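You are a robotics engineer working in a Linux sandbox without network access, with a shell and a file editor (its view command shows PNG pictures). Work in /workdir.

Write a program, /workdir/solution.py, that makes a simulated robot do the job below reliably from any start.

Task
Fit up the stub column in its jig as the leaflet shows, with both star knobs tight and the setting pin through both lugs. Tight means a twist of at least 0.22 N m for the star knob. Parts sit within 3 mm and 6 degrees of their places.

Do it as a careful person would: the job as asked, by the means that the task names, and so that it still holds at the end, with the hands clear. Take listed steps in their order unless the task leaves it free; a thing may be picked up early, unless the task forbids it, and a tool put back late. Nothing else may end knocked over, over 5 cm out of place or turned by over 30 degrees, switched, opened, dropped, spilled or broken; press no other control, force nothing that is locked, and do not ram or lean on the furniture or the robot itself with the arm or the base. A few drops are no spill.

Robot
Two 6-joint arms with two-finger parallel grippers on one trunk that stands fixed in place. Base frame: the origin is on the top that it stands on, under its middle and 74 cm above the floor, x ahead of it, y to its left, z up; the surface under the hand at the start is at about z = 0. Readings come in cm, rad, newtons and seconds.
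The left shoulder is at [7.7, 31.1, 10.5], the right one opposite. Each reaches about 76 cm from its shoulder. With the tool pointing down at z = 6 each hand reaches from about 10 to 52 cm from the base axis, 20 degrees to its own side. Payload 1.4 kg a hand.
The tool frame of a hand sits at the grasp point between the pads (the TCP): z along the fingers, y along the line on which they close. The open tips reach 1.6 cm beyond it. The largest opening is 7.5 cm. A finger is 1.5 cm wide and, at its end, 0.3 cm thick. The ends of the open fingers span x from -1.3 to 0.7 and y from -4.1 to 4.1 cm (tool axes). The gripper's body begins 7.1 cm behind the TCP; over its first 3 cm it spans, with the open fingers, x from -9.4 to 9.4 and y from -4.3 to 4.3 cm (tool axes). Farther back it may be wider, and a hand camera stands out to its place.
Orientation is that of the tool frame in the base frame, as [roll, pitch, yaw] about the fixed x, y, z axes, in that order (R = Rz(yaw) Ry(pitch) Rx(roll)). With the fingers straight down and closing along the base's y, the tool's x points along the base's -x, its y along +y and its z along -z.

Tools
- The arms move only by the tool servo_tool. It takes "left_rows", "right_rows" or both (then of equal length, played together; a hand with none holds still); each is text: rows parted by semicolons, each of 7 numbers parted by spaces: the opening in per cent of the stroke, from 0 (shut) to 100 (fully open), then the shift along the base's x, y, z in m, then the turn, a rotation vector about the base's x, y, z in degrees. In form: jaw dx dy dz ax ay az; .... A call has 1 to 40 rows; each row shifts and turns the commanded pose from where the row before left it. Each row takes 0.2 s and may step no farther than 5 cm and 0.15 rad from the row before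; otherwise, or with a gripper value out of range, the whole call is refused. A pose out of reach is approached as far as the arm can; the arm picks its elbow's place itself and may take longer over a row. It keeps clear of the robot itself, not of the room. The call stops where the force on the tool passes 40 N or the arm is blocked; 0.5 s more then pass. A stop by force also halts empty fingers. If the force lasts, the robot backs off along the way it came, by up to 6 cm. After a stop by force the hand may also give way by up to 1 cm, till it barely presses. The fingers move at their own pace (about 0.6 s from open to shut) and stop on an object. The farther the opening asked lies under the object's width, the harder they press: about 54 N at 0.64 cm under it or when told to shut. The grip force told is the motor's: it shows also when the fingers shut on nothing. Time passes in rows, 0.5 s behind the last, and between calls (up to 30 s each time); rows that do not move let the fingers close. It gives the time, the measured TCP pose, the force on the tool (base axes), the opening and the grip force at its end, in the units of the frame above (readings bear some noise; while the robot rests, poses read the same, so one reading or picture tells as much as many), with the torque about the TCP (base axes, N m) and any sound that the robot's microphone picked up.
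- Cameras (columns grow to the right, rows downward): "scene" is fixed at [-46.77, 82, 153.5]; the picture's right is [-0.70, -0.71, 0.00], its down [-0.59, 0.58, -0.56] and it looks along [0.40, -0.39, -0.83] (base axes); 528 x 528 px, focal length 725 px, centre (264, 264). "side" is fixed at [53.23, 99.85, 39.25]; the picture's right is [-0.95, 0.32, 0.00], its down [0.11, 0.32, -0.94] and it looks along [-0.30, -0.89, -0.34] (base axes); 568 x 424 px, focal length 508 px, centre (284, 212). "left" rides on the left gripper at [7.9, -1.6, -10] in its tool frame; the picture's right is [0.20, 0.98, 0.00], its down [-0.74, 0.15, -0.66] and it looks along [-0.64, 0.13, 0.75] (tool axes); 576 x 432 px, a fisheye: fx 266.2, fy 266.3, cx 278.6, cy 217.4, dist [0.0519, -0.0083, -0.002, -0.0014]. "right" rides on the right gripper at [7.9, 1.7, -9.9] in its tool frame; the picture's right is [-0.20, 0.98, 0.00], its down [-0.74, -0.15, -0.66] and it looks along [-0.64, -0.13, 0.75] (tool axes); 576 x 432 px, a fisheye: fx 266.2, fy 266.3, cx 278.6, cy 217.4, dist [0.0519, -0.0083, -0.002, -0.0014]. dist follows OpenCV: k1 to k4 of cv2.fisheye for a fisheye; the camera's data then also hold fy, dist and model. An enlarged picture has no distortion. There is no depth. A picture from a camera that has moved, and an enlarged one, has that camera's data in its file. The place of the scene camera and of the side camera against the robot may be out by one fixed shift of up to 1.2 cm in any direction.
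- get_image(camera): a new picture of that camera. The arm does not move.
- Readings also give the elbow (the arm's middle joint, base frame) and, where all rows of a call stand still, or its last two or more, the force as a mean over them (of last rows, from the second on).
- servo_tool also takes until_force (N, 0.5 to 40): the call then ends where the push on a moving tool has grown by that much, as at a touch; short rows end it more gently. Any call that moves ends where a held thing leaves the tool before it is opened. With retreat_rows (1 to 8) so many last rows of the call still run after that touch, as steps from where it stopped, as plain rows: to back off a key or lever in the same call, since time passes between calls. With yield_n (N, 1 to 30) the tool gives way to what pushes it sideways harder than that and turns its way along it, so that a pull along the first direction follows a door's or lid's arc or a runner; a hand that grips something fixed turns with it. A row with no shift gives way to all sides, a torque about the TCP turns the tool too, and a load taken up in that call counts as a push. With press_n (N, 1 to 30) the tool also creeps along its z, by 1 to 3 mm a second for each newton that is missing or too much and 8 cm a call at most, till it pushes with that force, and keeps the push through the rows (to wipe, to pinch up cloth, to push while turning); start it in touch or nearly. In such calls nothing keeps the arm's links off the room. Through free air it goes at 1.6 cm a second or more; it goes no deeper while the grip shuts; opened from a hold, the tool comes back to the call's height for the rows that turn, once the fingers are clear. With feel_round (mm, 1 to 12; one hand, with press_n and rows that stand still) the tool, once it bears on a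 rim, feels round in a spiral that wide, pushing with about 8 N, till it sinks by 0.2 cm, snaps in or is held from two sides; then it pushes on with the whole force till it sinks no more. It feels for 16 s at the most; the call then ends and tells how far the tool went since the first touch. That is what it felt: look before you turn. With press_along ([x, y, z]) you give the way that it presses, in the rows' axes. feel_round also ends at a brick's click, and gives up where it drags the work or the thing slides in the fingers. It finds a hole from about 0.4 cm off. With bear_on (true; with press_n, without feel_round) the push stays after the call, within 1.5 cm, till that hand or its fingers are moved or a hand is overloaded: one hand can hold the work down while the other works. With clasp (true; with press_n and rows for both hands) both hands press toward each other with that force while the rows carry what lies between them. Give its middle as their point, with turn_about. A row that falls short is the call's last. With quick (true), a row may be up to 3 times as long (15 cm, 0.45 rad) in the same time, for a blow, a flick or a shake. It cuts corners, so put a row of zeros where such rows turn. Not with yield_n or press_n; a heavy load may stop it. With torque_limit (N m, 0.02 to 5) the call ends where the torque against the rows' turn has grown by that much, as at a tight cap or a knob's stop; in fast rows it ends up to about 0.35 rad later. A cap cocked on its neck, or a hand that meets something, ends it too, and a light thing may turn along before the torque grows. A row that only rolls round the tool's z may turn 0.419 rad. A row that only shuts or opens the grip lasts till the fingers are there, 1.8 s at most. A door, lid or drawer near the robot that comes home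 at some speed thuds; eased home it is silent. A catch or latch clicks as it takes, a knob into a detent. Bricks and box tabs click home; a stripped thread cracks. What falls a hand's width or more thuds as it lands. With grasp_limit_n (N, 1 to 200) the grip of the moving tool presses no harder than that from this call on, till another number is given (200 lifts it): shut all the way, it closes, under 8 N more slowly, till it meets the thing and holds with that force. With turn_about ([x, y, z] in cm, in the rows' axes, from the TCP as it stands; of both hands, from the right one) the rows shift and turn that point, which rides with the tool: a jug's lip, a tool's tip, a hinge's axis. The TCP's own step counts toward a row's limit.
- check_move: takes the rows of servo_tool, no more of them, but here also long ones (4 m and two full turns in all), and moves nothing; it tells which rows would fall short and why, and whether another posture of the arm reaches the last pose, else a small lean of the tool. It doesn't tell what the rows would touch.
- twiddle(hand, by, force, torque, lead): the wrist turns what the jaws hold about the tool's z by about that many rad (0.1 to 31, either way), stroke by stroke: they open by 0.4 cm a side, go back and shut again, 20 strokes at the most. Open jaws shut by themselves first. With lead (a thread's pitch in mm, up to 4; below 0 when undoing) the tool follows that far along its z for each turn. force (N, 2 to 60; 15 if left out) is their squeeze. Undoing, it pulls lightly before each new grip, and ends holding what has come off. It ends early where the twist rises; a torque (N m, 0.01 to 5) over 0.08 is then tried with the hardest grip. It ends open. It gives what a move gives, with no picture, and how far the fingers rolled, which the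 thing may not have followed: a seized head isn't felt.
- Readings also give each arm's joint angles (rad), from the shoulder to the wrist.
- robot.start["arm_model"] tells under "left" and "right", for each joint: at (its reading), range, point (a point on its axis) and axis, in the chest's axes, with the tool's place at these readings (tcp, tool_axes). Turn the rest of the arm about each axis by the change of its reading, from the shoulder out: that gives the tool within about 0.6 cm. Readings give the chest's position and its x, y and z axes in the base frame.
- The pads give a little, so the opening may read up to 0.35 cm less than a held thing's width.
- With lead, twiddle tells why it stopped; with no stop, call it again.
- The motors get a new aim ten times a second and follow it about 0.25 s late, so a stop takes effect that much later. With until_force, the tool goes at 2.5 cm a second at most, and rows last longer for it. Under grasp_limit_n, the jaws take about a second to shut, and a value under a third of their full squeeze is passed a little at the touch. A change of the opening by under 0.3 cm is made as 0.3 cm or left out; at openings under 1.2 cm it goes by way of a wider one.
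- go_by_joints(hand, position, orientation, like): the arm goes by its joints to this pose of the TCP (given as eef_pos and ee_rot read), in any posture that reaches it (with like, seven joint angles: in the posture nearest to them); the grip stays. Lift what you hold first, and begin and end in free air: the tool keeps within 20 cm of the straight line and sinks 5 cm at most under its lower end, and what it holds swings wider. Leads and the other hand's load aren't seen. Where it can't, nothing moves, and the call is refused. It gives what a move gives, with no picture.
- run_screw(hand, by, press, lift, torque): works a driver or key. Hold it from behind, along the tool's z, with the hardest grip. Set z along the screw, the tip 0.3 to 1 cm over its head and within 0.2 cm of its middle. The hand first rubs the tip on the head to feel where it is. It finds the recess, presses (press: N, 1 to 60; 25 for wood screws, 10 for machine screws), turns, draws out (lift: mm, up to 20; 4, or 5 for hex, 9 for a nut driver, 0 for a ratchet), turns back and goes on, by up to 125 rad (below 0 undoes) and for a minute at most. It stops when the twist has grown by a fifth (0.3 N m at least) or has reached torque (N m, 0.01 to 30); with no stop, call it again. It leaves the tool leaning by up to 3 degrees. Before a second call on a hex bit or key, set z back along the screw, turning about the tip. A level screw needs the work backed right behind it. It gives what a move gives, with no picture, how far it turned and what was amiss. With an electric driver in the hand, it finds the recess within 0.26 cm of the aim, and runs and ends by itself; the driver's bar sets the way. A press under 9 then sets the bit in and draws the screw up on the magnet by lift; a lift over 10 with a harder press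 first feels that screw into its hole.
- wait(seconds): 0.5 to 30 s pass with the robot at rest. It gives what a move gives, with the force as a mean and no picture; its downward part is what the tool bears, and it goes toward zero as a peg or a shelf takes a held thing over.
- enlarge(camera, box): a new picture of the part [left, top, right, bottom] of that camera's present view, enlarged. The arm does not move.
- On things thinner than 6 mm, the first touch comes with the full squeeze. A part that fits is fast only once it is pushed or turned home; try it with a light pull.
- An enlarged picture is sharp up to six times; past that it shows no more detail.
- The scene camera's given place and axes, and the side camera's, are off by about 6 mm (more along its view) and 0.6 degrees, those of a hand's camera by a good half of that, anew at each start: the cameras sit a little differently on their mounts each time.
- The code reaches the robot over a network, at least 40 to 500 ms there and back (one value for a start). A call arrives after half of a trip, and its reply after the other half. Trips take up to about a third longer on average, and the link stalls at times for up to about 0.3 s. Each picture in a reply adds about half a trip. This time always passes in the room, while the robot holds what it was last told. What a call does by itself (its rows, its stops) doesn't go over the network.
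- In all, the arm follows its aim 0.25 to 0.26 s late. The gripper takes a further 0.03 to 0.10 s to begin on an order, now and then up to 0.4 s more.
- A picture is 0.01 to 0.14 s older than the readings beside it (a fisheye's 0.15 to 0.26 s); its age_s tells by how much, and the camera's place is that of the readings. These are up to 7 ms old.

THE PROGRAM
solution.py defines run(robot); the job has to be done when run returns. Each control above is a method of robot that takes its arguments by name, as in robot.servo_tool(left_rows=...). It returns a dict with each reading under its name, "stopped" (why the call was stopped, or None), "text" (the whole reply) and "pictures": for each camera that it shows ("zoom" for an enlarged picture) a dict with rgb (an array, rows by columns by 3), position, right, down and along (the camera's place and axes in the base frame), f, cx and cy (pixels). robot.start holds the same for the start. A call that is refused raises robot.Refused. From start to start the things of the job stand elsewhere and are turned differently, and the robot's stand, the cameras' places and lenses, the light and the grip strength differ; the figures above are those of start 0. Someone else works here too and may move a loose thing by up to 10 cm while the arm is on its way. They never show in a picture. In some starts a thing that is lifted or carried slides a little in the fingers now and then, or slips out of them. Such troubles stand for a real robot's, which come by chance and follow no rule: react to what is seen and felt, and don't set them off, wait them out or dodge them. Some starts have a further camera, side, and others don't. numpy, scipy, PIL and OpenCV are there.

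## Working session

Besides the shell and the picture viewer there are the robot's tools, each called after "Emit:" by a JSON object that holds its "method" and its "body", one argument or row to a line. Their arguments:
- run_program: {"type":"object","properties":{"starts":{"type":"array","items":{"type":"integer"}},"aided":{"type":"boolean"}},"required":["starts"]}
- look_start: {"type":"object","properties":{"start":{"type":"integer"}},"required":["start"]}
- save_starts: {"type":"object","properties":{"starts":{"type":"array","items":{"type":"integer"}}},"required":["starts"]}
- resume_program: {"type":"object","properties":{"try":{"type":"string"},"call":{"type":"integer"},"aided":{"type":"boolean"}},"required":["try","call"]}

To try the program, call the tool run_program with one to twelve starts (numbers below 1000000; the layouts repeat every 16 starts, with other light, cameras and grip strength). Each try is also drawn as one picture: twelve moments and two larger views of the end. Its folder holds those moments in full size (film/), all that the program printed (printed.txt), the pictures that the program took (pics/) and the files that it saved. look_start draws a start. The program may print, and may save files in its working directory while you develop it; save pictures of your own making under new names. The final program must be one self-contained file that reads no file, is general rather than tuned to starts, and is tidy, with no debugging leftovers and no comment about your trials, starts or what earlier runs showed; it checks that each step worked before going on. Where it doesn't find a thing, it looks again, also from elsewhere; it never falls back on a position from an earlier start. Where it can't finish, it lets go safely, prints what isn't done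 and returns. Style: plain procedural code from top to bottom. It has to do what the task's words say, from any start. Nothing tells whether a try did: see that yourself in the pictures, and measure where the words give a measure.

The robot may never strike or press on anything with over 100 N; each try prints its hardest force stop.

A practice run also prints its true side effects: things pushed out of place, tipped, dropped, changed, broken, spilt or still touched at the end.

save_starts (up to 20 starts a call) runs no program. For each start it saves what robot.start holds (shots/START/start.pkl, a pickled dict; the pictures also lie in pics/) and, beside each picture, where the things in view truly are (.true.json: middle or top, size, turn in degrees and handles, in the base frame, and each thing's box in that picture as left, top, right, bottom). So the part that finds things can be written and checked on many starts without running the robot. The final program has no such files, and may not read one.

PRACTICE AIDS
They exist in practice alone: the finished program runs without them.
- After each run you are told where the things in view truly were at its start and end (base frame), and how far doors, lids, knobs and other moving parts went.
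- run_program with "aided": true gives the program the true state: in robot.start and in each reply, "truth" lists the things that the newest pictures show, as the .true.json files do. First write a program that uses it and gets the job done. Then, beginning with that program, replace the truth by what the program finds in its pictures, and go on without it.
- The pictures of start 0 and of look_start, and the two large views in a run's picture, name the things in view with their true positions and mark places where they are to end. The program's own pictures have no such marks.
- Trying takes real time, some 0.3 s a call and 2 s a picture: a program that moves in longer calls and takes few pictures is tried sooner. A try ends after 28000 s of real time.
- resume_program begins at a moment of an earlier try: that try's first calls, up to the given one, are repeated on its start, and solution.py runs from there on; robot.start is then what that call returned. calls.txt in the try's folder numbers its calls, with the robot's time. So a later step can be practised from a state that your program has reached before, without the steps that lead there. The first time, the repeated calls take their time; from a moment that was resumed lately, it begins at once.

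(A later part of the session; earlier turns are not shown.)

```bash
cd /workdir && cat dev/arm.py dev/see.py
```

```text
from parts import *

# ---------------------------------------------------------------- keeping clear
# The cell is a dict: the robot, its newest readings, the things (a scene) and each hand's calibration and load.

STROKE = 7.5
STAND = [block(0, 0, 11, 11, 0, 9), block(-3, 0, 9, 9, 9, 30), block(-8, 0, 14, 16, 30, 80)] + [
    b for side in BOTH for b in (block(6, 30 * side, 11, 11, 0, 15), block(5.5, 30 * side, 8.5, 21, 0, 1))]
ARM_BALLS = {1: [(0, 0, z, 4.3) for z in (10, 16, 21)],
             2: [(0, 0, 0, 5.2), (5, 0, 5, 4.6), (11, 0, 6, 4), (17, 0, 6, 4), (24.5, 0, 6, 4.6)],
             3: [(0, 0, -7.4, 4.6), (4, 0, -7.4, 3.6), (-4, 0, -7.4, 3.6)]}


class Trouble(Exception):
    """A step did not work."""


def other(hand):
    return 'right' if hand == 'left' else 'left'


def kind_of(name):
    return name.split()[0]


def hand_balls(hand, opening):
    """Balls, as x, y, z and radius in the tool frame, that wrap the gripper and its camera."""
    z = np.r_[np.arange(1.6, -2, -0.45), -2.6, -3.4, -4.4, -5.4]
    front, back, inner, outer = (np.interp(z, *np.array(FINGER).T[[0, k]]) for k in range(1, 5))
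    front = np.maximum(front, 0.5)
    balls = [np.c_[x, side * (opening / 2 + y), z, 0 * z] for side in BOTH
             for x, y in ((front, inner), (front, outer), (back, inner), (back, inner + 0.3), ((front + back) / 2, outer * 0.8))]
    balls.append([(x, y, -7.4, 1.1) for x in np.linspace(-8.5, 0, 6) for y in np.linspace(-4, 4, 6)])
    balls.append([(0, side * (opening / 2 + 1.7), -6.8, 1.1) for side in BOTH])
    balls.append([(-4.4, 0, z, 3.6) for z in (-11, -14, -17)])
    balls.append([(x, -SIDE[hand] * (0.2 * x), z, r) for x, z, r in ((1, -11, 1.8), (3.5, -11, 1.5), (5.8, -11, 1.6), (8.3, -10.5, 2.1))])
    return np.vstack(balls)


def thing_balls(kind, M):
    points = []
    for frame, half in BLOCKS[kind]:
        grid = np.meshgrid(*(np.linspace(-h, h, int(np.ceil(h / 0.8)) + 1) for h in half))
        grid = np.stack(grid, -1).reshape(-1, 3)
        points.append(apply(M @ frame, grid[(np.abs(grid) > half - 1e-6).sum(1) > 1]))
    points = np.vstack(points)
    return np.c_[points, np.zeros(len(points))]


def carried(frames, balls):
    balls = np.asarray(balls, float)
    centres = balls[:, :3] @ frames[:, :3, :3].transpose(0, 2, 1) + frames[:, None, :3, 3]
    return np.concatenate([centres, np.tile(balls[:, 3:], (len(frames), 1, 1))], 2)


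def joints_read(cell, hand):
    a, side = cell['now'][hand + '_joint angles'], SIDE[hand]
    return np.array([-a[0] * side, a[1], a[3], a[4], (a[5] - np.pi / 2) * side, a[6] * side])


def joints_now(cell, hand):
    return joints_read(cell, hand) + cell[hand]['offsets']


def tool_now(cell, hand):
    """Where the tool truly is: the readings, with the joints' offsets and what the last look added."""
    arm, q, drift = cell[hand], joints_read(cell, hand), cell[hand]['drift']
    tool = tool_read(cell['now'], hand) @ inverse(links(DRAWN[hand], q)[-1]) @ links(arm, q + arm['offsets'])[-1]
    return pose(tool[:3, 3] + drift[:3, 3], drift[:3, :3] @ tool[:3, :3])


def obstacles(cell, hand=None, without=()):
    """The blocks round an arm, the other arm's among them if a hand is named."""
    things = cell['things']
    blocks = STAND + cell['unseen']
    for name in things:
        if name not in without and things[name]['parent'] not in SIDE and name not in SIDE:
            M = placed(things, name)
            blocks = blocks + [(M @ frame, half) for frame, half in BLOCKS[kind_of(name)]]
    if hand:
        frames = links(cell[other(hand)], joints_now(cell, other(hand)))
        blocks = blocks + [block(0, 0, 10, 10, 0, 31, frames[1]), block(11, 0, 36, 10, -4, 11, frames[2]),
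                           block(0, 0, 15, 10, -12, 4, frames[3]), block(0, 0, 21, 13, -20, 2, frames[6])]
    return np.array([inverse(frame) for frame, _ in blocks]), np.array([half for _, half in blocks])


def gaps_to(back, half, points):
    """How far points are outside a block, given by the inverse of its frame and its half sizes."""
    outside = np.abs(apply(back, points)) - half
    return np.linalg.norm(np.maximum(outside, 0), axis=-1) + np.minimum(outside.max(-1), 0)


def clearance(cell, hand, q, balls, blocks):
    """The least gap, for each row of joint angles, between the arm and the table, the blocks and itself."""
    frames = links(cell[hand], np.atleast_2d(q))
    limbs = np.concatenate([carried(frames[k], b) for k, b in ARM_BALLS.items()], 1)
    gripper = carried(frames[-1], balls)
    own = gripper[:, (balls[:, 3] > 0) & (balls[:, 3] < 3)][:, :, None] - limbs[:, None, :8] * (1, 1, 1, -1)
    least = (np.linalg.norm(own[..., :3], axis=3) - own[..., 3]).min((1, 2), initial=9) + 2
    everything = np.concatenate([limbs[:, 3:], gripper], 1)
    centres, radii = everything[..., :3], everything[..., 3]
    least = np.minimum(least, (centres[..., 2] - radii).min(1))
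    for back, half in zip(*blocks):
        if half.max() > 7 or gaps_to(back, half, frames[-1][:, :3, 3]).min() < 25:
            least = np.minimum(least, (gaps_to(back, half, centres) - radii).min(1))
    return least


def leeway(arm, q):
    """How far the nearest joint, or its reading, is from its limit."""
    if q is None:
        return -1.0
    both = np.array([q, q - arm['offsets']])
    return np.minimum(both - LOWEST, HIGHEST - both).min()


def load_balls(cell, hand):
    balls = [hand_balls(hand, cell['now'][hand + '_grip_width'])]
    for name, thing in cell['things'].items():
        if thing['parent'] == hand:
            balls.append(thing_balls(kind_of(name), thing['at']))
    return np.vstack(balls)


def between(a, b, step=0.04):
    return np.linspace(a, b, int(np.abs(b - a).max() / step) + 2)


def route(cell, hand, goal):
    """Joint angles to pass through, so that the arm and its load stay clear on the way to the goal."""
    start, balls, blocks = joints_now(cell, hand), load_balls(cell, hand), obstacles(cell, hand)
    ends = np.array([start, goal])
    places, gaps = links(cell[hand], ends)[-1][:, :3, 3], clearance(cell, hand, ends, balls, blocks)

    def free(a, b):
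        for step in (0.2, 0.03):
            q = between(a, b, step)
            away = np.linalg.norm(links(cell[hand], q)[-1][:, None, :3, 3] - places, axis=2)
            if (clearance(cell, hand, q, balls, blocks) < np.minimum(2.5, (gaps - 0.15 + 0.15 * away).min(1))).any():
                return False
        return True

    if free(start, goal):
        return [start, goal]
    rng = np.random.default_rng(0)
    for spread in (0.3, 0.6, 1.0, 1.5):
        near = []
        for end in ends:
            tries = end + spread * (rng.normal(size=(40, 6)) * (0.3, 0.25, 0.3, 0.3, 0.3, 0.4) + (0, -0.4, 0, 0.1, 0, 0))
            tries = np.clip(tries, LOWEST + 0.1, HIGHEST - 0.1)
            near.append([end] + list(itertools.islice((q for q in tries if q[2] > 0.4 and free(end, q)), 8)))
        pairs = sorted(itertools.product(*near), key=lambda p: np.linalg.norm(np.diff([start, *p, goal], axis=0), axis=1).sum())
        for a, b in pairs[1:]:
            if free(a, b):
                return [start] + [q for q in (a, b) if not (q == ends).all(1).any()] + [goal]
    raise Trouble(f'the {hand} arm has no clear way')


# ---------------------------------------------------------------- moving

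def step_between(a, b):
    """The shift, and the turn about the TCP, from one pose to another, in the base's axes."""
    return np.r_[b[:3, 3] - a[:3, 3], Rotation.from_matrix(b[:3, :3] @ a[:3, :3].T).as_rotvec()]


def servo(cell, hand, steps, **options):
    jaw = 100 * cell[hand]['jaw'] / STROKE
    rows = [' '.join(f'{v:.5f}' for v in (jaw, *step[:3] / 100, *np.degrees(step[3:]))) for step in np.array(steps, float)]
    for first in range(0, len(rows), 40):
        cell['now'] = cell['robot'].servo_tool(**{hand + '_rows': ';'.join(rows[first:first + 40])}, **options)
        if cell['now']['stopped']:
            break
    cell['things'][hand]['at'] = tool_now(cell, hand)
    return cell['now']['stopped']


def eased(count):
    """From 0 to 1 in so many gentle steps, and one more to come to rest."""
    t = np.r_[np.linspace(0, 1, count + 1), 1]
    return t * t * (3 - 2 * t)


def travel(cell, hand, goal):
    """Goes through free air to these joint angles."""
    if leeway(cell[hand], goal) < -0.01:
        raise Trouble(f'the {hand} arm falls short')
    cell[hand]['drift'] = np.eye(4)
    stops = np.array(route(cell, hand, goal)) - cell[hand]['offsets']
    for stop in stops[1:]:
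        start = joints_read(cell, hand)
        tools = links(DRAWN[hand], np.linspace(start, stop, 21))[-1]
        pace = np.abs([step_between(a, b) for a, b in zip(tools, tools[1:])])
        count = int(30 * max(np.linalg.norm(pace[:, :3], axis=1).max() / 3.5, np.linalg.norm(pace[:, 3:], axis=1).max() / 0.13)) + 3
        tools = links(DRAWN[hand], start + eased(count)[:, None] * (stop - start))[-1]
        if servo(cell, hand, [step_between(a, b) for a, b in zip(tools, tools[1:])]):
            raise Trouble(f'the {hand} arm was stopped on its way')


def step_to(cell, hand, tool):
    """The step of the readings that takes the true tool to this pose."""
    step = step_between(tool_now(cell, hand), tool)
    read, true = jacobian(DRAWN[hand], joints_read(cell, hand)), jacobian(cell[hand], joints_now(cell, hand))
    weights = np.array([1, 1, 1, 20, 20, 20])
    A = true * weights[:, None]
    return step + (read - true) @ np.linalg.solve(A.T @ A + 0.5 * np.eye(6), A.T @ (step * weights))


def glide(cell, hand, tool, speed=1.0, **options):
    """Goes straight to a pose close by, by so many cm a row."""
    step = step_to(cell, hand, tool)
    count = int(1.5 * max(np.linalg.norm(step[:3]) / speed, np.linalg.norm(step[3:]) / 0.06)) + 1
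    return servo(cell, hand, np.diff(eased(count))[:, None] * step, **options)


def sweep(cell, hand, tools, **options):
    """Moves the tool as from each of these poses to the next."""
    drift = cell[hand]['drift']
    q = [joints_for(cell[hand], pose(M[:3, 3] - drift[:3, 3], drift[:3, :3].T @ M[:3, :3])) for M in tools]
    if any(angles is None for angles in q):
        raise Trouble(f'the {hand} arm falls short')
    tools = links(DRAWN[hand], np.array(q) - cell[hand]['offsets'])[-1]
    return servo(cell, hand, [step_between(a, b) for a, b in zip(tools, tools[1:])] + [np.zeros(6)], **options)


def rise(cell, hand, height, rows=3):
    return servo(cell, hand, np.outer(np.diff(eased(rows)), (0, 0, height, 0, 0, 0)))


def miss(cell, hand, tool, point=(0, 0, 0)):
    """How far, in cm and degrees, a point of the tool is from where this pose would put it."""
    step = step_between(tool_now(cell, hand) @ shift(*point), tool @ shift(*point))
    return np.linalg.norm(step[:3]), np.degrees(np.linalg.norm(step[3:]))


def settle(cell, hand, tool, within=0.1, point=(0, 0, 0), tries=6):
    """Nudges the tool until it rests at the pose in spite of the joints' friction."""
    for _ in range(tries):
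        far, turned = miss(cell, hand, tool, point)
        if far < within and turned < 0.2 + 6 * within:
            return True
        if servo(cell, hand, np.outer([0.5, 0.4, 0, 0], step_to(cell, hand, tool))):
            return False
    return False


def open_to(cell, hand, opening, **options):
    cell[hand]['jaw'] = float(np.clip(opening, 0, STROKE))
    servo(cell, hand, np.zeros((3, 6)), **options)
    return cell['now'][hand + '_grip_width']
from arm import *

# ---------------------------------------------------------------- looking

def new_cell(robot):
    cell = {'robot': robot, 'now': robot.start, 'things': {}, 'views': [], 'done': {}, 'failures': [],
            'unseen': [block(55, 0, 90, 200, 0, 11), block(70, 0, 40, 200, 0, 30)]}
    for hand in SIDE:
        lens = robot.start['pictures'][hand]
        cell[hand] = {'foot': DRAWN[hand]['foot'], 'pads': DRAWN[hand]['pads'] + (-0.2, 0, 0.22), 'offsets': np.zeros(6),
                      'first joints': joints_read(cell, hand), 'drift': np.eye(4), 'jaw': STROKE, 'lens': lens,
                      'mount': inverse(tool_read(robot.start, hand)) @ camera_pose(lens),
                      'mount doubt': doubt(0.4, 0.4, 0.6, 0.3, 0.3, 0.3)}
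        cell['things'][hand] = node(None, tool_now(cell, hand))
    return cell


def wide_picture(cell, hand):
    return cell['robot'].get_image(camera=hand)['pictures'][hand]


def close_picture(cell, hand, points):
    """An enlarged picture round points that are given in the camera's frame."""
    lens = cell[hand]['lens']
    size = np.array(lens['rgb'].shape[1::-1])
    pixels = project(lens, points)
    low = np.clip(pixels.min(0) - 8, (60, 0), size - (120, 60))
    high = np.clip(pixels.max(0) + 8, low + 50, size - (60, 0))
    return cell['robot'].enlarge(camera=hand, box=[int(v) for v in (*low, *high)])['pictures']['zoom']


def share(n):
    """The part of a node's edges that the last fit found."""
    return n['matched'] / max(n['expected'], 10)


def calibrate_mount(cell, hand):
    """Finds the camera's true place on the gripper from the fingers' outline."""
    arm, opening = cell[hand], cell['now'][hand + '_grip_width']
    tips = [(0, side * (opening / 2 + 1.2), z) for side in BOTH for z in (2, -2)]
    picture = close_picture(cell, hand, apply(inverse(arm['mount']), tips))
    scene = {'camera': node(None, arm['mount'], root=arm['mount doubt']), 'fingers': node(None, np.eye(4), fingers_mesh(opening))}
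    search(scene, 'camera', picture, 'camera')
    fit(scene, [(picture, 'camera')], (8, 5, 3, 2))
    note('mount', hand, share(scene['fingers']), apply(inverse(placed(scene, 'camera')), (0, 0, 0)))
    if share(scene['fingers']) > 0.3:
        arm['mount'] = placed(scene, 'camera')
        arm['mount doubt'] = np.linalg.cholesky(scene['camera']['covariance'] + doubt(0.02, 0.02, 0.04, 0.02, 0.02, 0.02) ** 2)


def viewpoint(cell, hand, target, distance, roll=None, sides=None):
    """The cost and the joint angles of a pose from which the hand's camera sees a point from about that far,
    from above or from one of these sides."""
    rng, now = np.random.default_rng(len(cell['views'])), joints_now(cell, hand)
    choices = []
    for _ in range(1200):
        slant = abs(rng.normal(0, 30)) if sides is None else rng.uniform(0, 70)
        far, aside = distance * rng.uniform(0.8, 1.25), rng.uniform((-32, -18), (-6, 18))
        eye = pose(target) @ turn('zxz', (rng.uniform(0, 360), 180 - slant, rng.uniform(0, 360))) @ shift(z=-far)
        q = joints_for(cell[hand], eye @ turn('xy', aside) @ inverse(cell[hand]['mount']))
        if leeway(cell[hand], q) > 0.12 and q[2] > 0.5:
            cost = slant / 25 if sides is None else 4 * np.arccos((-sides @ eye[:3, 2]).max())
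            cost += 4 * abs(np.log(far / distance)) + (0.25 * np.abs(q - now).sum() if roll is None else abs(q[5] - roll))
            choices.append((cost, q))
    balls, blocks = load_balls(cell, hand), obstacles(cell)
    for cost, q in sorted(choices, key=lambda choice: choice[0]):
        if clearance(cell, hand, q, balls, blocks)[0] > 3:
            return cost, q
    return np.inf, None


def view(cell, target, distance, hands=SIDE, roll=None, sides=None):
    """Has the handier arm look at a point and keeps the picture; tells which hand that is, if any could."""
    _, q, hand = min(((*viewpoint(cell, hand, target, distance, roll, sides), hand) for hand in hands), key=lambda choice: choice[0])
    if q is None:
        return None
    park(cell, other(hand))
    travel(cell, hand, q)
    cell['views'].append({'hand': hand, 'joints': joints_read(cell, hand), 'opening': cell['now'][hand + '_grip_width'],
                          'picture': wide_picture(cell, hand)})
    return hand


def tool_of(cell, seen):
    return links(cell[seen['hand']], seen['joints'] + cell[seen['hand']]['offsets'])[-1]


def park(cell, hand):
    goal = np.array([SIDE[hand] * 0.5, -0.35, 1.75, 1.2, 0, 0])
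    if np.abs(joints_now(cell, hand) - goal).max() > 0.2:
        travel(cell, hand, goal)
```

```bash
cd /workdir && cat dev/find.py dev/plan.py
```

```text
from see import *

# ---------------------------------------------------------------- finding things on the bench

CELL = 0.4
GROUND = np.stack(np.meshgrid(np.arange(-4, 100, CELL), np.arange(-75, 95, CELL)), -1)

# What rides on the two trays, in their frames.
LOADS = {'rest': {'sole': shift(0, -5.25, 2), 'head': shift(0, 7.75, 2)},
         'holder': {**{f'gusset {k + 1}': flat(-4.25, 7.5 - 5 * k, 2, 180) for k in range(4)},
                    **{f'lug {k + 1}': shift(4.25, 7.5 - 5 * k, 2) for k in range(2)}, 'pin': shift(4.25, -5.5, 3.43)}}

# How a thing shows from above: its colour, at which heights, where, and the turn after which it looks the same.
SIGNS = {'jig': ('grey', [2], [oblong(0, 0, 19, 30)], 180),
         'leaflet': ('grey', [0.3], [oblong(1.2, 0, 2, 42)], 150),
         'rest': ('grey', [2.6], [oblong(0, -5.25, 13, 13), oblong(0, 7.75, 9.4, 5.6)], 360),
         'holder': ('brass', [3.45], [oblong(4.25, -5.5, 8.4, 1.2)], 360),
         'post': ('red', [1.5, 5, 8.5], [oblong(0, 0, 5, 5)], 90),
         'strap': ('black', [0.8], [oblong(0, 0, 7, 2.4)], 180),
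         'knob': ('red', [2], [circle(0, 0, 1.8)], 7.5)}


def colour_maps(cell, seen):
    """Sorts a picture's pixels by how they differ from the bench's wood; 'clear' leaves out the gripper."""
    if 'colours' not in seen:
        picture, mount = seen['picture'], cell[seen['hand']]['mount']
        height, width = picture['rgb'].shape[:2]
        clear = in_picture(picture, np.stack(np.meshgrid(np.arange(width), np.arange(height)), -1)).astype(np.uint8)
        for triangle in joined([fingers_mesh(seen['opening'], 0.15), PALM])['triangles']:
            rim = np.linspace(triangle, np.roll(triangle, -1, 0), 6).transpose(1, 0, 2).reshape(-1, 3)
            cv2.fillPoly(clear, [project(picture, apply(inverse(mount), rim)).astype(np.int32)], 0)
        r, g, b = np.log(cv2.GaussianBlur(picture['rgb'].astype(np.float32), (0, 0), 0.8) + 6).transpose(2, 0, 1)
        values = np.stack([r - g, g - b, g], -1)
        likely = (clear > 0) & (values[..., 1] > 0.2) & (values[..., 0] < 0.6) & (values[..., 2] > 4.1)
        red, yellow, light = (values - np.median(values[likely if likely.any() else clear > 0], 0)).transpose(2, 0, 1)
        grey = np.clip((-yellow - red - 0.2) / 0.2, 0, 1)
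        maps = {'clear': clear, 'grey': grey, 'black': grey * np.clip((-light - 0.2) / 0.3, 0, 1),
                'wood': (np.abs(red) < 0.15) & (np.abs(yellow) < 0.15), 'red': np.clip((red - 0.25) / 0.2, 0, 1),
                'brass': np.clip((yellow - 0.3) / 0.3, 0, 1) * (red < 0.5)}
        seen['colours'] = {colour: shown.astype(np.float16) for colour, shown in maps.items()}
    return seen['colours']


def plan_view(cell, views, colour, level):
    """The bench from above at one height: 1 where the views show the colour, -1 where not, 0 where unseen."""
    total, weight = 0, 1e-7
    for seen in views:
        P = apply(inverse(tool_of(cell, seen) @ cell[seen['hand']]['mount']), np.dstack([GROUND, np.full(GROUND.shape[:2], level)]))
        pixels = (project(seen['picture'], P) - 0.5).astype(np.float32)
        shown, clear = (cv2.remap(colour_maps(cell, seen)[key].astype(np.float32), pixels, None, cv2.INTER_LINEAR) for key in (colour, 'clear'))
        trust = clear * (P[..., 2] > 0) / np.linalg.norm(P, axis=2) ** 3
        total, weight = total + trust * (2 * shown - 1), weight + trust
    return (total / weight).astype(np.float32)


def bench_top(cell):
    """Which cells of the ground lie on the bench: the hull of its largest stretch of wood."""
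    wood = cv2.morphologyEx((plan_view(cell, cell['views'], 'wood', 0) > 0.3).astype(np.uint8), cv2.MORPH_OPEN, np.ones((7, 7)))
    patches = [c for c in cv2.findContours(wood, cv2.RETR_EXTERNAL, cv2.CHAIN_APPROX_SIMPLE)[0] if cv2.contourArea(c) > 2000]
    if not patches:
        return np.ones_like(wood)
    return cv2.fillConvexPoly(np.zeros_like(wood), cv2.convexHull(np.vstack(patches)), 1)


def taken(cell, without=()):
    """Which cells of the ground lie under the robot's stand or a known thing."""
    mask = np.zeros(GROUND.shape[:2], np.uint8)
    for back, half in zip(*obstacles(dict(cell, unseen=[]), without=without)):
        corners = apply(inverse(back), np.array(list(itertools.product(BOTH, repeat=3))) * (half + 0.3))
        cv2.fillConvexPoly(mask, cv2.convexHull(((corners[:, :2] - GROUND[0, 0]) / CELL).round().astype(np.int32)), 1)
    return mask > 0


def candidates(cell, views, kind, count, without=()):
    """The poses at which the plan view is most like the thing's sign, each with its score."""
    colour, levels, patches, period = SIGNS[kind]
    plan = np.min([plan_view(cell, views, colour, level) for level in levels], 0)
    plan[taken(cell, without)] = -0.5
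    half = int(np.abs(np.vstack(patches)).max() * 1.3 / CELL) + 6
    yaws, scores = np.arange(0, period, 3 if half > 40 else 7.5) - period // 2, []
    for yaw in yaws:
        inside = np.zeros((2 * half + 1, 2 * half + 1), np.uint8)
        for patch in patches:
            cv2.fillPoly(inside, [np.round((patch @ turn('z', yaw)[:2, :2].T / CELL + half) * 16).astype(np.int32)], 1, shift=4)
        ring = cv2.dilate(inside, cv2.getStructuringElement(cv2.MORPH_ELLIPSE, (9, 9))) - inside
        if kind == 'leaflet':
            back, aside = ((np.indices(inside.shape).T - half) @ turn('z', yaw)[:2, :2] * CELL).T.transpose(0, 2, 1)
            ring = ring * (back < 1.5) * np.where(np.abs(aside) > 21, 8, 1)
        scores.append(cv2.filter2D(plan, -1, (inside / inside.sum() - ring / ring.sum()).astype(np.float32) / 2))
    scores, found = np.array(scores) * cv2.erode(cell['bench'], np.ones((9, 9)), borderValue=0), []
    for _ in range(count):
        k, row, column = np.unravel_index(scores.argmax(), scores.shape)
        found.append((flat(*GROUND[row, column], 0, yaws[k]), scores[k, row, column]))
        alike = np.abs(wrap(yaws - yaws[k], period)) < 91
        scores[alike, max(row - 8, 0):row + 9, max(column - 8, 0):column + 9] = -1
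    return found


def scene_of(cell, hand, tool, opening, things, unsure):
    """The things, with the hand at a pose about as unsure as given, its fingers and its camera."""
    scene = {name: dict(n, u=np.zeros(6)) for name, n in things.items()}
    scene[hand] = node(None, tool, root=unsure)
    scene['fingers'] = node(hand, np.eye(4), joined([fingers_mesh(opening, 0.05), PALM]), traced=False)
    scene['camera'] = node(hand, cell[hand]['mount'])
    return scene


def calibrate_joints(cell, jig):
    """Finds the joints' offsets and the jig's pose from all the views that show the jig."""
    sightings = []
    for seen in cell['views']:
        hand = seen['hand']
        if 'on jig' not in seen:
            scene = scene_of(cell, hand, tool_of(cell, seen), seen['opening'], {'jig': node(None, jig, MESH['jig'])}, doubt(1, 1, 0.6, 3, 3, 3))
            seen['on jig'] = None
            if len(outline(scene, seen['picture'], 'camera', 5)['own']) > 130:
                search(scene, hand, seen['picture'], 'camera')
                fit(scene, [(seen['picture'], 'camera')], (6, 4, 3, 2))
                note('jig view', hand, share(scene['jig']), scene['jig']['expected'])
                if share(scene['jig']) > 0.45:
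                    spread = 4 * scene[hand]['covariance'] + doubt(0.07, 0.07, 0.07, 0.15, 0.15, 0.15) ** 2
                    seen['on jig'] = inverse(jig) @ placed(scene, hand), np.linalg.inv(np.linalg.cholesky(spread))
        if seen['on jig']:
            sightings.append((hand, seen['joints'], *seen['on jig']))

    def arms(x):
        """The readings are true where a hand starts, so the offsets go with a shift of the arm's foot."""
        for hand, part in zip(SIDE, x[3:].reshape(2, 9)):
            offsets, q = np.radians(part[:6]), cell[hand]['first joints']
            ends = links(DRAWN[hand], np.array([q, q + offsets]))[-1][:, :3, 3]
            yield hand, dict(cell[hand], offsets=offsets, foot=DRAWN[hand]['foot'] + ends[0] - ends[1] + part[6:])

    def misses(x):
        arm, M = dict(arms(x)), jig @ flat(x[0], x[1], 0, x[2])
        rows = [weight @ to_twist(inverse(M @ tool) @ links(arm[hand], q + arm[hand]['offsets'])[-1]) for hand, q, tool, weight in sightings]
        return np.concatenate(rows + [x / np.r_[5, 5, 5, np.tile([0.35, 0.8, 2, 4, 1.2, 2.5, 0.12, 0.12, 0.2], 2)]])

    x = least_squares(misses, np.zeros(21), loss='soft_l1').x
    cell.update(arms(x))
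    note('offsets', x[3:], 'rms', np.sqrt(np.mean(misses(x) ** 2)), 'jig', (jig @ flat(x[0], x[1], 0, x[2]))[:2, 3], yaw_of(jig) + x[2])
    return jig @ flat(x[0], x[1], 0, x[2]), {hand: sum(s[0] == hand for s in sightings) for hand in SIDE}


def group(cell, name, M):
    """The nodes of a thing at a pose, with what it still bears."""
    nodes = {name: node(None, M, MESH[kind_of(name)])}
    return nodes | {part: node(name, at, MESH[kind_of(part)]) for part, at in LOADS.get(name, {}).items() if part not in cell['things']}


def confirm(cell, views, name, M):
    """Fits a candidate to the two views that show most of it; gives its pose and the share of its edges found."""
    scenes = []
    for seen in views:
        scene = scene_of(cell, seen['hand'], tool_of(cell, seen), seen['opening'], group(cell, name, M), doubt(0.2, 0.2, 0.2, 0.3, 0.3, 0.3))
        scenes.append((len(outline(scene, seen['picture'], 'camera', 3)['own']), scene, seen['picture']))
    results = [(M, 0.0)]
    for count, scene, picture in sorted(scenes, key=lambda entry: -entry[0])[:2]:
        if count > 15:
            scene[name]['root'] = doubt(0.8, 0.8, yaw={'knob': 20, 'post': 25, 'strap': 6}.get(kind_of(name), 2.5))
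            search(scene, name, picture, 'camera', count=500)
            fit(scene, [(picture, 'camera')], (4, 3, 2), 3)
            nodes = [scene[part] for part in group(cell, name, M)]
            results.append((placed(scene, name), sum(n['matched'] for n in nodes) / max(sum(n['expected'] for n in nodes), 15)))
    return max(results, key=lambda result: result[1])


def locate(cell, name, views):
    """Enters a thing among the known ones if the views show it; tells whether they do."""
    found = []
    for M, score in candidates(cell, views, kind_of(name), 3):
        if score > 0.35:
            M, edges = confirm(cell, views, name, M)
            found += [(score * edges, M)] if edges > 0.4 else []
    note('locate', name, [(round(float(s), 2), M[:2, 3]) for s, M in found])
    if found:
        cell['things'].update(group(cell, name, max(found, key=lambda entry: entry[0])[1]))
    return bool(found)


def survey(cell):
    """Calibrates both arms on the jig and finds every thing on the bench."""
    for hand in SIDE:
        glide(cell, hand, shift(-2, 0, 5) @ tool_now(cell, hand) @ turn('y', -12), 2)
        park(cell, hand)
    for spots in ([(32, 14), (32, -4)], [(40, 30), (40, -25)], [(22, 0), (22, 10)]):
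        for hand, spot in zip(SIDE, spots):
            view(cell, (*spot, 0), 36, [hand])
            calibrate_mount(cell, hand)
        cell['bench'] = bench_top(cell)
        jig, score = candidates(cell, cell['views'], 'jig', 1)[0]
        if score > 0.55:
            break
    else:
        raise Trouble('the jig was not found')
    for hand, spots in zip(SIDE, ([(24, 48), (46, 52), (62, 40)], [(24, -14), (46, -22), (34, -42)])):
        for roll, distance in ((1.4, 30), (0.0, 26), (-1.2, 30), (0.0, 38)):
            view(cell, jig[:3, 3] + (0, 4 * SIDE[hand], 2), distance, [hand], roll * SIDE[hand])
        for spot in spots:
            view(cell, (*spot, 0), 36, [hand])
        calibrate_mount(cell, hand)
    jig, counts = calibrate_joints(cell, jig)
    if min(counts.values()) < 2:
        raise Trouble('the arms could not be calibrated on the jig')
    cell['things'].update(group(cell, 'jig', jig))
    missing = ['rest', 'holder', 'leaflet', 'post', 'strap 1', 'strap 2', 'knob 1', 'knob 2']
    for spots in ([], [(30, 70), (50, 0)], [(12, 50), (12, -8)], [(50, 25), (58, -35)], [(15, 18), (15, -50)], [(60, 65), (35, 5)]):
        for hand, spot in zip(SIDE, spots):
            view(cell, (*spot, 0), 33, [hand])
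        cell['bench'] = bench_top(cell)
        missing = [name for name in missing if not locate(cell, name, cell['views'])]
        if not missing:
            cell['unseen'] = []
            return
    raise Trouble('not found: ' + ', '.join(missing))
from find import *

# ---------------------------------------------------------------- choosing hands and grips

def sine(degrees):
    return np.sin(np.radians(degrees))


def toe(lean):
    """How far the lowest corner of a leaning finger lies under the middle of its end."""
    return max(0.5 * sine(lean), -0.76 * sine(lean))


def grip(kind, end, heading, lean, width, spare, cost, skews=()):
    """A way to hold a thing: the middle of the fingers' ends in the thing's frame, and the hand's slant.
    Its exits are the moves, along the fingers or straight up, that take the fingers clear of the thing.
    Its skews are turns that a thing on the bare bench may be left to make as the fingers shut."""
    tool, exits = aimed(end, heading, lean) @ shift(z=-1.6), []
    fingers = hand_balls('left', 0)[:, :3] * (1, 0, 1)
    for way in [(0, 0, -1)] + [tool[2, :3]] * (lean != 0):
        shifts = np.outer(np.arange(1.5, 9, 0.25), way)
        points = apply(tool, fingers + shifts[:, None])
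        gaps = np.min([gaps_to(inverse(frame), half, points).min(1) for frame, half in BLOCKS[kind]], 0)
        exits.append(pose(shifts[np.argmax(gaps > 1.1)]))
    if abs(lean) < 15:
        exits.append(exits[-1] @ shift(z=1.6) @ turn('y', -9) @ shift(z=-1.6))
    return {'tool': tool, 'lean': lean, 'exits': exits, 'width': width, 'opening': min(width + 2 * spare, STROKE), 'cost': cost,
            'skews': [pose(end) @ turn('z', a) @ inverse(pose(end)) for a in skews], 'slack': 0.0}


GRIPS = {
    'sole': [grip('sole', (-0.3 + 0.5 * sine(a), side * 4.525, 0.05 + toe(a)), 0, a, 3.95, 0.8, a / 8) for a in (0, 10, 20, 30) for side in BOTH],
    'head': [grip('head', (-0.4 + 1.2 * sine(a), 0, -0.45 + toe(a)), 0, a, 5.6, 0.7, a / 30) for a in (0, 12, 24, 36, 45)],
    'strap': [grip('strap', (-0.4 + sine(a), 0, 0.15 + toe(a)), 0, a, 2.4, 0.7, abs(a) / 30) for a in (-30, -15, 0, 12, 24, 34, 42)]
    + [grip('strap', (x, 0, 0.1 + toe(a)), 0, a, 2.4, 1.2, 4, (-24, -12, 12, 24)) for x, a in ((-2.2, 46), (0, 40), (1, -36))]
    + [grip('strap', (0, -0.4 + 0.5 * sine(a), 0.15 + toe(a)), 90, a, 7.0, 0.3, 6 + abs(a) / 30) for a in (-36, -18, 0, 20, 40)],
    'knob': [grip('knob', (0.9 * sine(a), 0, 0.5), 0, a, 3.3, 0.95, abs(a) / 30) for a in (-28, -14, 0, 12, 24, 36, 44)],
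    'post': [grip('post', (x, 0, z), 0, a, 5.0, 1.0, abs(a - 15) / 30) for x, z, a in
             ((-0.6, 6.8, 0), (0, 6.8, 15), (0.6, 6.8, 30), (1.1, 6.8, 45), (1.3, 7.0, 60))]
    + [grip('post', (x, 0, z), 0, a, 5.0, 1.25, 3 - 2 * x, (-24, -12, 12, 24)) for x, z, a in ((0.2, 7.6, 70), (-0.5, 9.1, 78), (-1.2, 9.2, 76))],
    'gusset': [grip('gusset', (-0.85, 0, 2.7), 180, a, 0.6, 0.6, abs(a - 45) / 15) for a in (38, 45, 54)]
    + [grip('gusset', (-0.9, 0, 2.7), 180, a, 0.6, 0.6, 0.5 + abs(a) / 30) for a in (-24, -12, 0, 12, 24)]
    + [grip('gusset', (-0.6, 0, 3.2), 0, a, 0.6, 0.6, 1 + abs(a) / 15) for a in (-20, -10, 0)]
    + [grip('gusset', (x, 0, z), 0, a, 0.6, 0.6, 2 + a / 10) for x, z, a in ((0.1, 2.6, 7), (0.6, 1.8, 11))],
    'lug': [grip('lug', (-0.5 + 1.8 * sine(a), 0, 1.6 + 0.6 * sine(a)), 0, a, 0.6, 0.5, abs(a) / 45) for a in (-15, 0, 15, 30, 45)]
    + [grip('lug', (0, 0, 3.0), 0, a, 0.6, 0.5, a / 30) for a in (52, 58)],
    'pin': [grip('pin', (x, 0, -0.55), 0, a, 1.2, 0.5, abs(a - 45) / 20) for x, a in ((-3.6, 32), (-3.4, 45), (-3.3, 56))]
    + [grip('pin', (-3.4, 0, -0.55), 180, a, 1.2, 0.5, 1.5) for a in (0, -15, -30)]}
GRIPS['post'] += [grip('post', apply(turn('z', 90) @ g['tool'], (0, 0, 1.6)), 90, g['lean'], 5.0, g['opening'] / 2 - 2.5, g['cost'],
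                       (-24, -12, 12, 24) if g['skews'] else ()) for g in GRIPS['post']]

# The turns that leave a thing looking the same.
ALIKE = {kind: [turn('z', a) for a in range(0, 360, step)] for kind, step in
         {'sole': 90, 'head': 180, 'strap': 180, 'knob': 60, 'post': 180, 'gusset': 360, 'lug': 180}.items()}
ALIKE['pin'] = [turn('xz', (roll, a)) for a in (0, 180) for roll in (0, -15, 15, -30, 30, -45, 45, -60, 60)]

# How high a thing's frame is when it stands on the bench, and how far it is lifted to be clear of its place.
FOOT = {'sole': 0, 'head': 0, 'strap': 0, 'knob': 0, 'post': 0, 'gusset': 0.56, 'lug': 0.56}
LIFT = {'sole': 3.2, 'head': 2.2, 'strap': 3.3, 'knob': 2.6, 'post': 2.4, 'gusset': 2.4, 'lug': 2.0, 'pin': 2.0}


def station(parent, at, **marks):
    return {'parent': parent, 'at': at, **marks}


GOALS = {'sole': [station('jig', shift(z=2))],
         'strap': [station('jig', flat(a * 4.5, a * 9, 2.6, 90)) for a in BOTH],
         'knob': [station('jig', shift(a * 4.5, a * 9, 3.6), strokes=(120,)) for a in BOTH],
         'post': [station('sole', turn('z', 90))],
         'gusset': [station('sole', turn('z', a) @ shift(4.5, 0, 0.6)) for a in range(0, 360, 90)],
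         'head': [station('post', shift(z=10))],
         'lug': [station('head', shift(0, a * 1.6, 0.6)) for a in BOTH],
         'pin': [station('head', flat(0, 0, 3.2, 90))]}


def where(cell, place):
    return placed(cell['things'], place['parent']) @ place['at']


def lifted(kind, place, M, more=0.0):
    """The pose from which a held thing goes to M at a station: a gusset keeps off the post, the pin comes endwise."""
    if kind == 'pin' and place['parent'] == 'head':
        return shift(z=0.4 * more) @ M @ shift(-7.5 - 0.5 * more)
    height = (LIFT[kind] if place['parent'] else 1.2) + more
    return shift(z=height) @ M @ shift(0.2 * height * (kind == 'gusset' and place['parent'] == 'sole'))


def reach_cost(cell, hand, kind, place, g, way):
    """How awkward it is for an arm to serve a station by a grip, and the joint angles that it passes there."""
    M = where(cell, place) @ way['alike']
    tool = M @ g['tool']
    askew = abs(tool[2, 1])
    if askew > 0.3 and kind != 'pin' or way['stroke'] and abs(g['lean']) > 25:
        return np.inf, None
    strokes = [M @ turn('z', -a) @ g['tool'] for a in np.arange(way['stroke'] + 15, 20, -45)]
    q = [joints_for(cell[hand], passed) for passed in [tool, lifted(kind, place, M) @ g['tool'], tool @ way['exit']] + strokes]
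    room = min(leeway(cell[hand], angles) for angles in q) + g['slack'] / 8
    if room < 0.03:
        return np.inf, None
    cost = g['cost'] / 2 + way['cost'] + 30 * (1 - way['exit'][2, 2]) + askew * (3 if place['parent'] == 'holder' else 1)
    cost += 0.12 / room + 0.2 / min(angles[2] for angles in q) ** 2 + 0.4 * abs(q[0][4]) + 0.2 * abs(q[0][5])
    if way['stroke']:
        cost += abs(g['lean']) / 8 + 3e4 / way['stroke'] ** 2 - 1.5
    return cost, np.vstack([np.linspace(q[0], end, 12)[[1, 6, 11]] for end in q[1:3]] + q[3:])


def crowding_cost(cell, hand, q, g, blocks):
    """Grows as the fingers, or with a wider berth the rest of the arm, come near to other things."""
    balls = hand_balls(hand, g['opening'])
    gap, berth = (clearance(cell, hand, q, balls[rows], blocks).min() + g['slack'] for rows in (balls[:, 3] == 0, balls[:, 3] > 0))
    return 0.2 / gap + 1.2 / (berth - 0.3) if gap > 0.05 and berth > 0.5 else np.inf


def ways_at(cell, name, place, holds, alikes=None):
    """The best way in which each hold, a hand and a grip, can serve a station:
    its cost, the thing's like pose, the fingers' exit and, for a knob, the stroke."""
    kind, ways, blocks = kind_of(name), {}, obstacles(cell, without=[name])
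    for k, (hand, g) in holds.items():
        skews = [(np.eye(4), 0)] + [(skew, 2 + abs(yaw_of(skew)) / 12) for skew in g['skews'] if place is cell['things'][name] and not alikes]
        tries = [{'alike': alike @ skew, 'cost': cost, 'exit': out, 'stroke': stroke} for alike in alikes or ALIKE[kind]
                 for skew, cost in skews for out in g['exits'] for stroke in place.get('strokes', (0,))]
        least = np.inf
        for cost, q, way in sorted(((*reach_cost(cell, hand, kind, place, g, way), way) for way in tries), key=lambda entry: entry[0])[:16]:
            if cost + 0.6 < least:
                cost += crowding_cost(cell, hand, q, g, blocks)
                if cost < least:
                    least, ways[k] = cost, dict(way, cost=cost)
    return ways


def cheapest(here, there):
    """The cost of the best single carry between two stations, and its hold."""
    return min(((here[k]['cost'] + there[k]['cost'], k) for k in here if k in there), default=(np.inf, None))


def free_spots(cell, name, goal):
    """Stations on the bare bench, the handiest first."""
    kind = kind_of(name)
    if kind not in FOOT:
        return []
    room = cv2.distanceTransform((cell['bench'] * ~taken(cell, [name])).astype(np.uint8), cv2.DIST_L2, 5) * CELL
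    spots = GROUND[::8, ::8][room[::8, ::8] > {'sole': 10.5, 'head': 6.5}.get(kind, 4.8)]
    reach = np.linalg.norm(spots[:, None] - [(6, 30), (6, -30)], axis=2).min(1)
    start, end = (np.linalg.norm(spots - where(cell, place)[:2, 3], axis=1) for place in (cell['things'][name], goal))
    chosen = []
    for spot in spots[np.argsort(end + 0.3 * start + 2 * np.maximum(22 - reach, 0))]:
        if len(chosen) < 70 and all(np.linalg.norm(spot - before) > 5 for before in chosen):
            chosen.append(spot)
    return [station(None, flat(*spot, FOOT[kind], yaw)) for spot in chosen for yaw in range(0, 360 // len(ALIKE[kind]), 30)]


def holds_of(grips):
    return dict(enumerate(itertools.product(SIDE, grips)))


def present_hold(cell, name):
    """The hand that holds a thing, and the grip as it truly is."""
    thing = cell['things'][name]
    return thing['parent'], dict(thing['grip'], tool=inverse(thing['at']), cost=0, slack=0.2)


def choose(cell, name, goal, stops=None):
    """The first carry of the best way to the goal, straight or, if stops are given, by one of them or by the bare bench
    for a new grip: its cost, hand and grip, the way at the start, the station and the way there."""
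    thing, kind = cell['things'][name], kind_of(name)
    holds = holds_of(GRIPS[kind])
    there = ways_at(cell, name, goal, holds)
    if thing['parent'] in SIDE:
        holds[-1], here = present_hold(cell, name), {-1: {'cost': 1}}
        there |= ways_at(cell, name, goal, {-1: holds[-1]})
    else:
        here = ways_at(cell, name, thing, holds)
    for k, way in (*here.items(), *there.items()):
        way['cost'] += 1.5 * cell['failures'].count((name, holds[k][0], holds[k][1]['lean']))
    direct, key = cheapest(here, there)
    best, place, ways = direct, goal, there
    if best > 9 and here and there and stops is not None:
        for count, stop in enumerate(stops + free_spots(cell, name, goal)):
            via = ways_at(cell, name, stop, {k: holds[k] for k in here})
            first, first_key = cheapest(here, via)
            if first < best:
                second, _ = cheapest(ways_at(cell, name, stop, {k: holds[k] for k in there if k >= 0}), there)
                cost = first + second + (stop['parent'] is None) * FOOT[kind] * 3
                if cost < best and second < direct - 1:
                    best, key, place, ways = cost, first_key, stop, via
            if best < 9 + count / 8:
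                break
    if key is None:
        return {'cost': np.inf}
    return {'cost': best, 'hand': holds[key][0], 'grip': holds[key][1], 'from': here[key], 'place': place, 'to': ways[key]}
```

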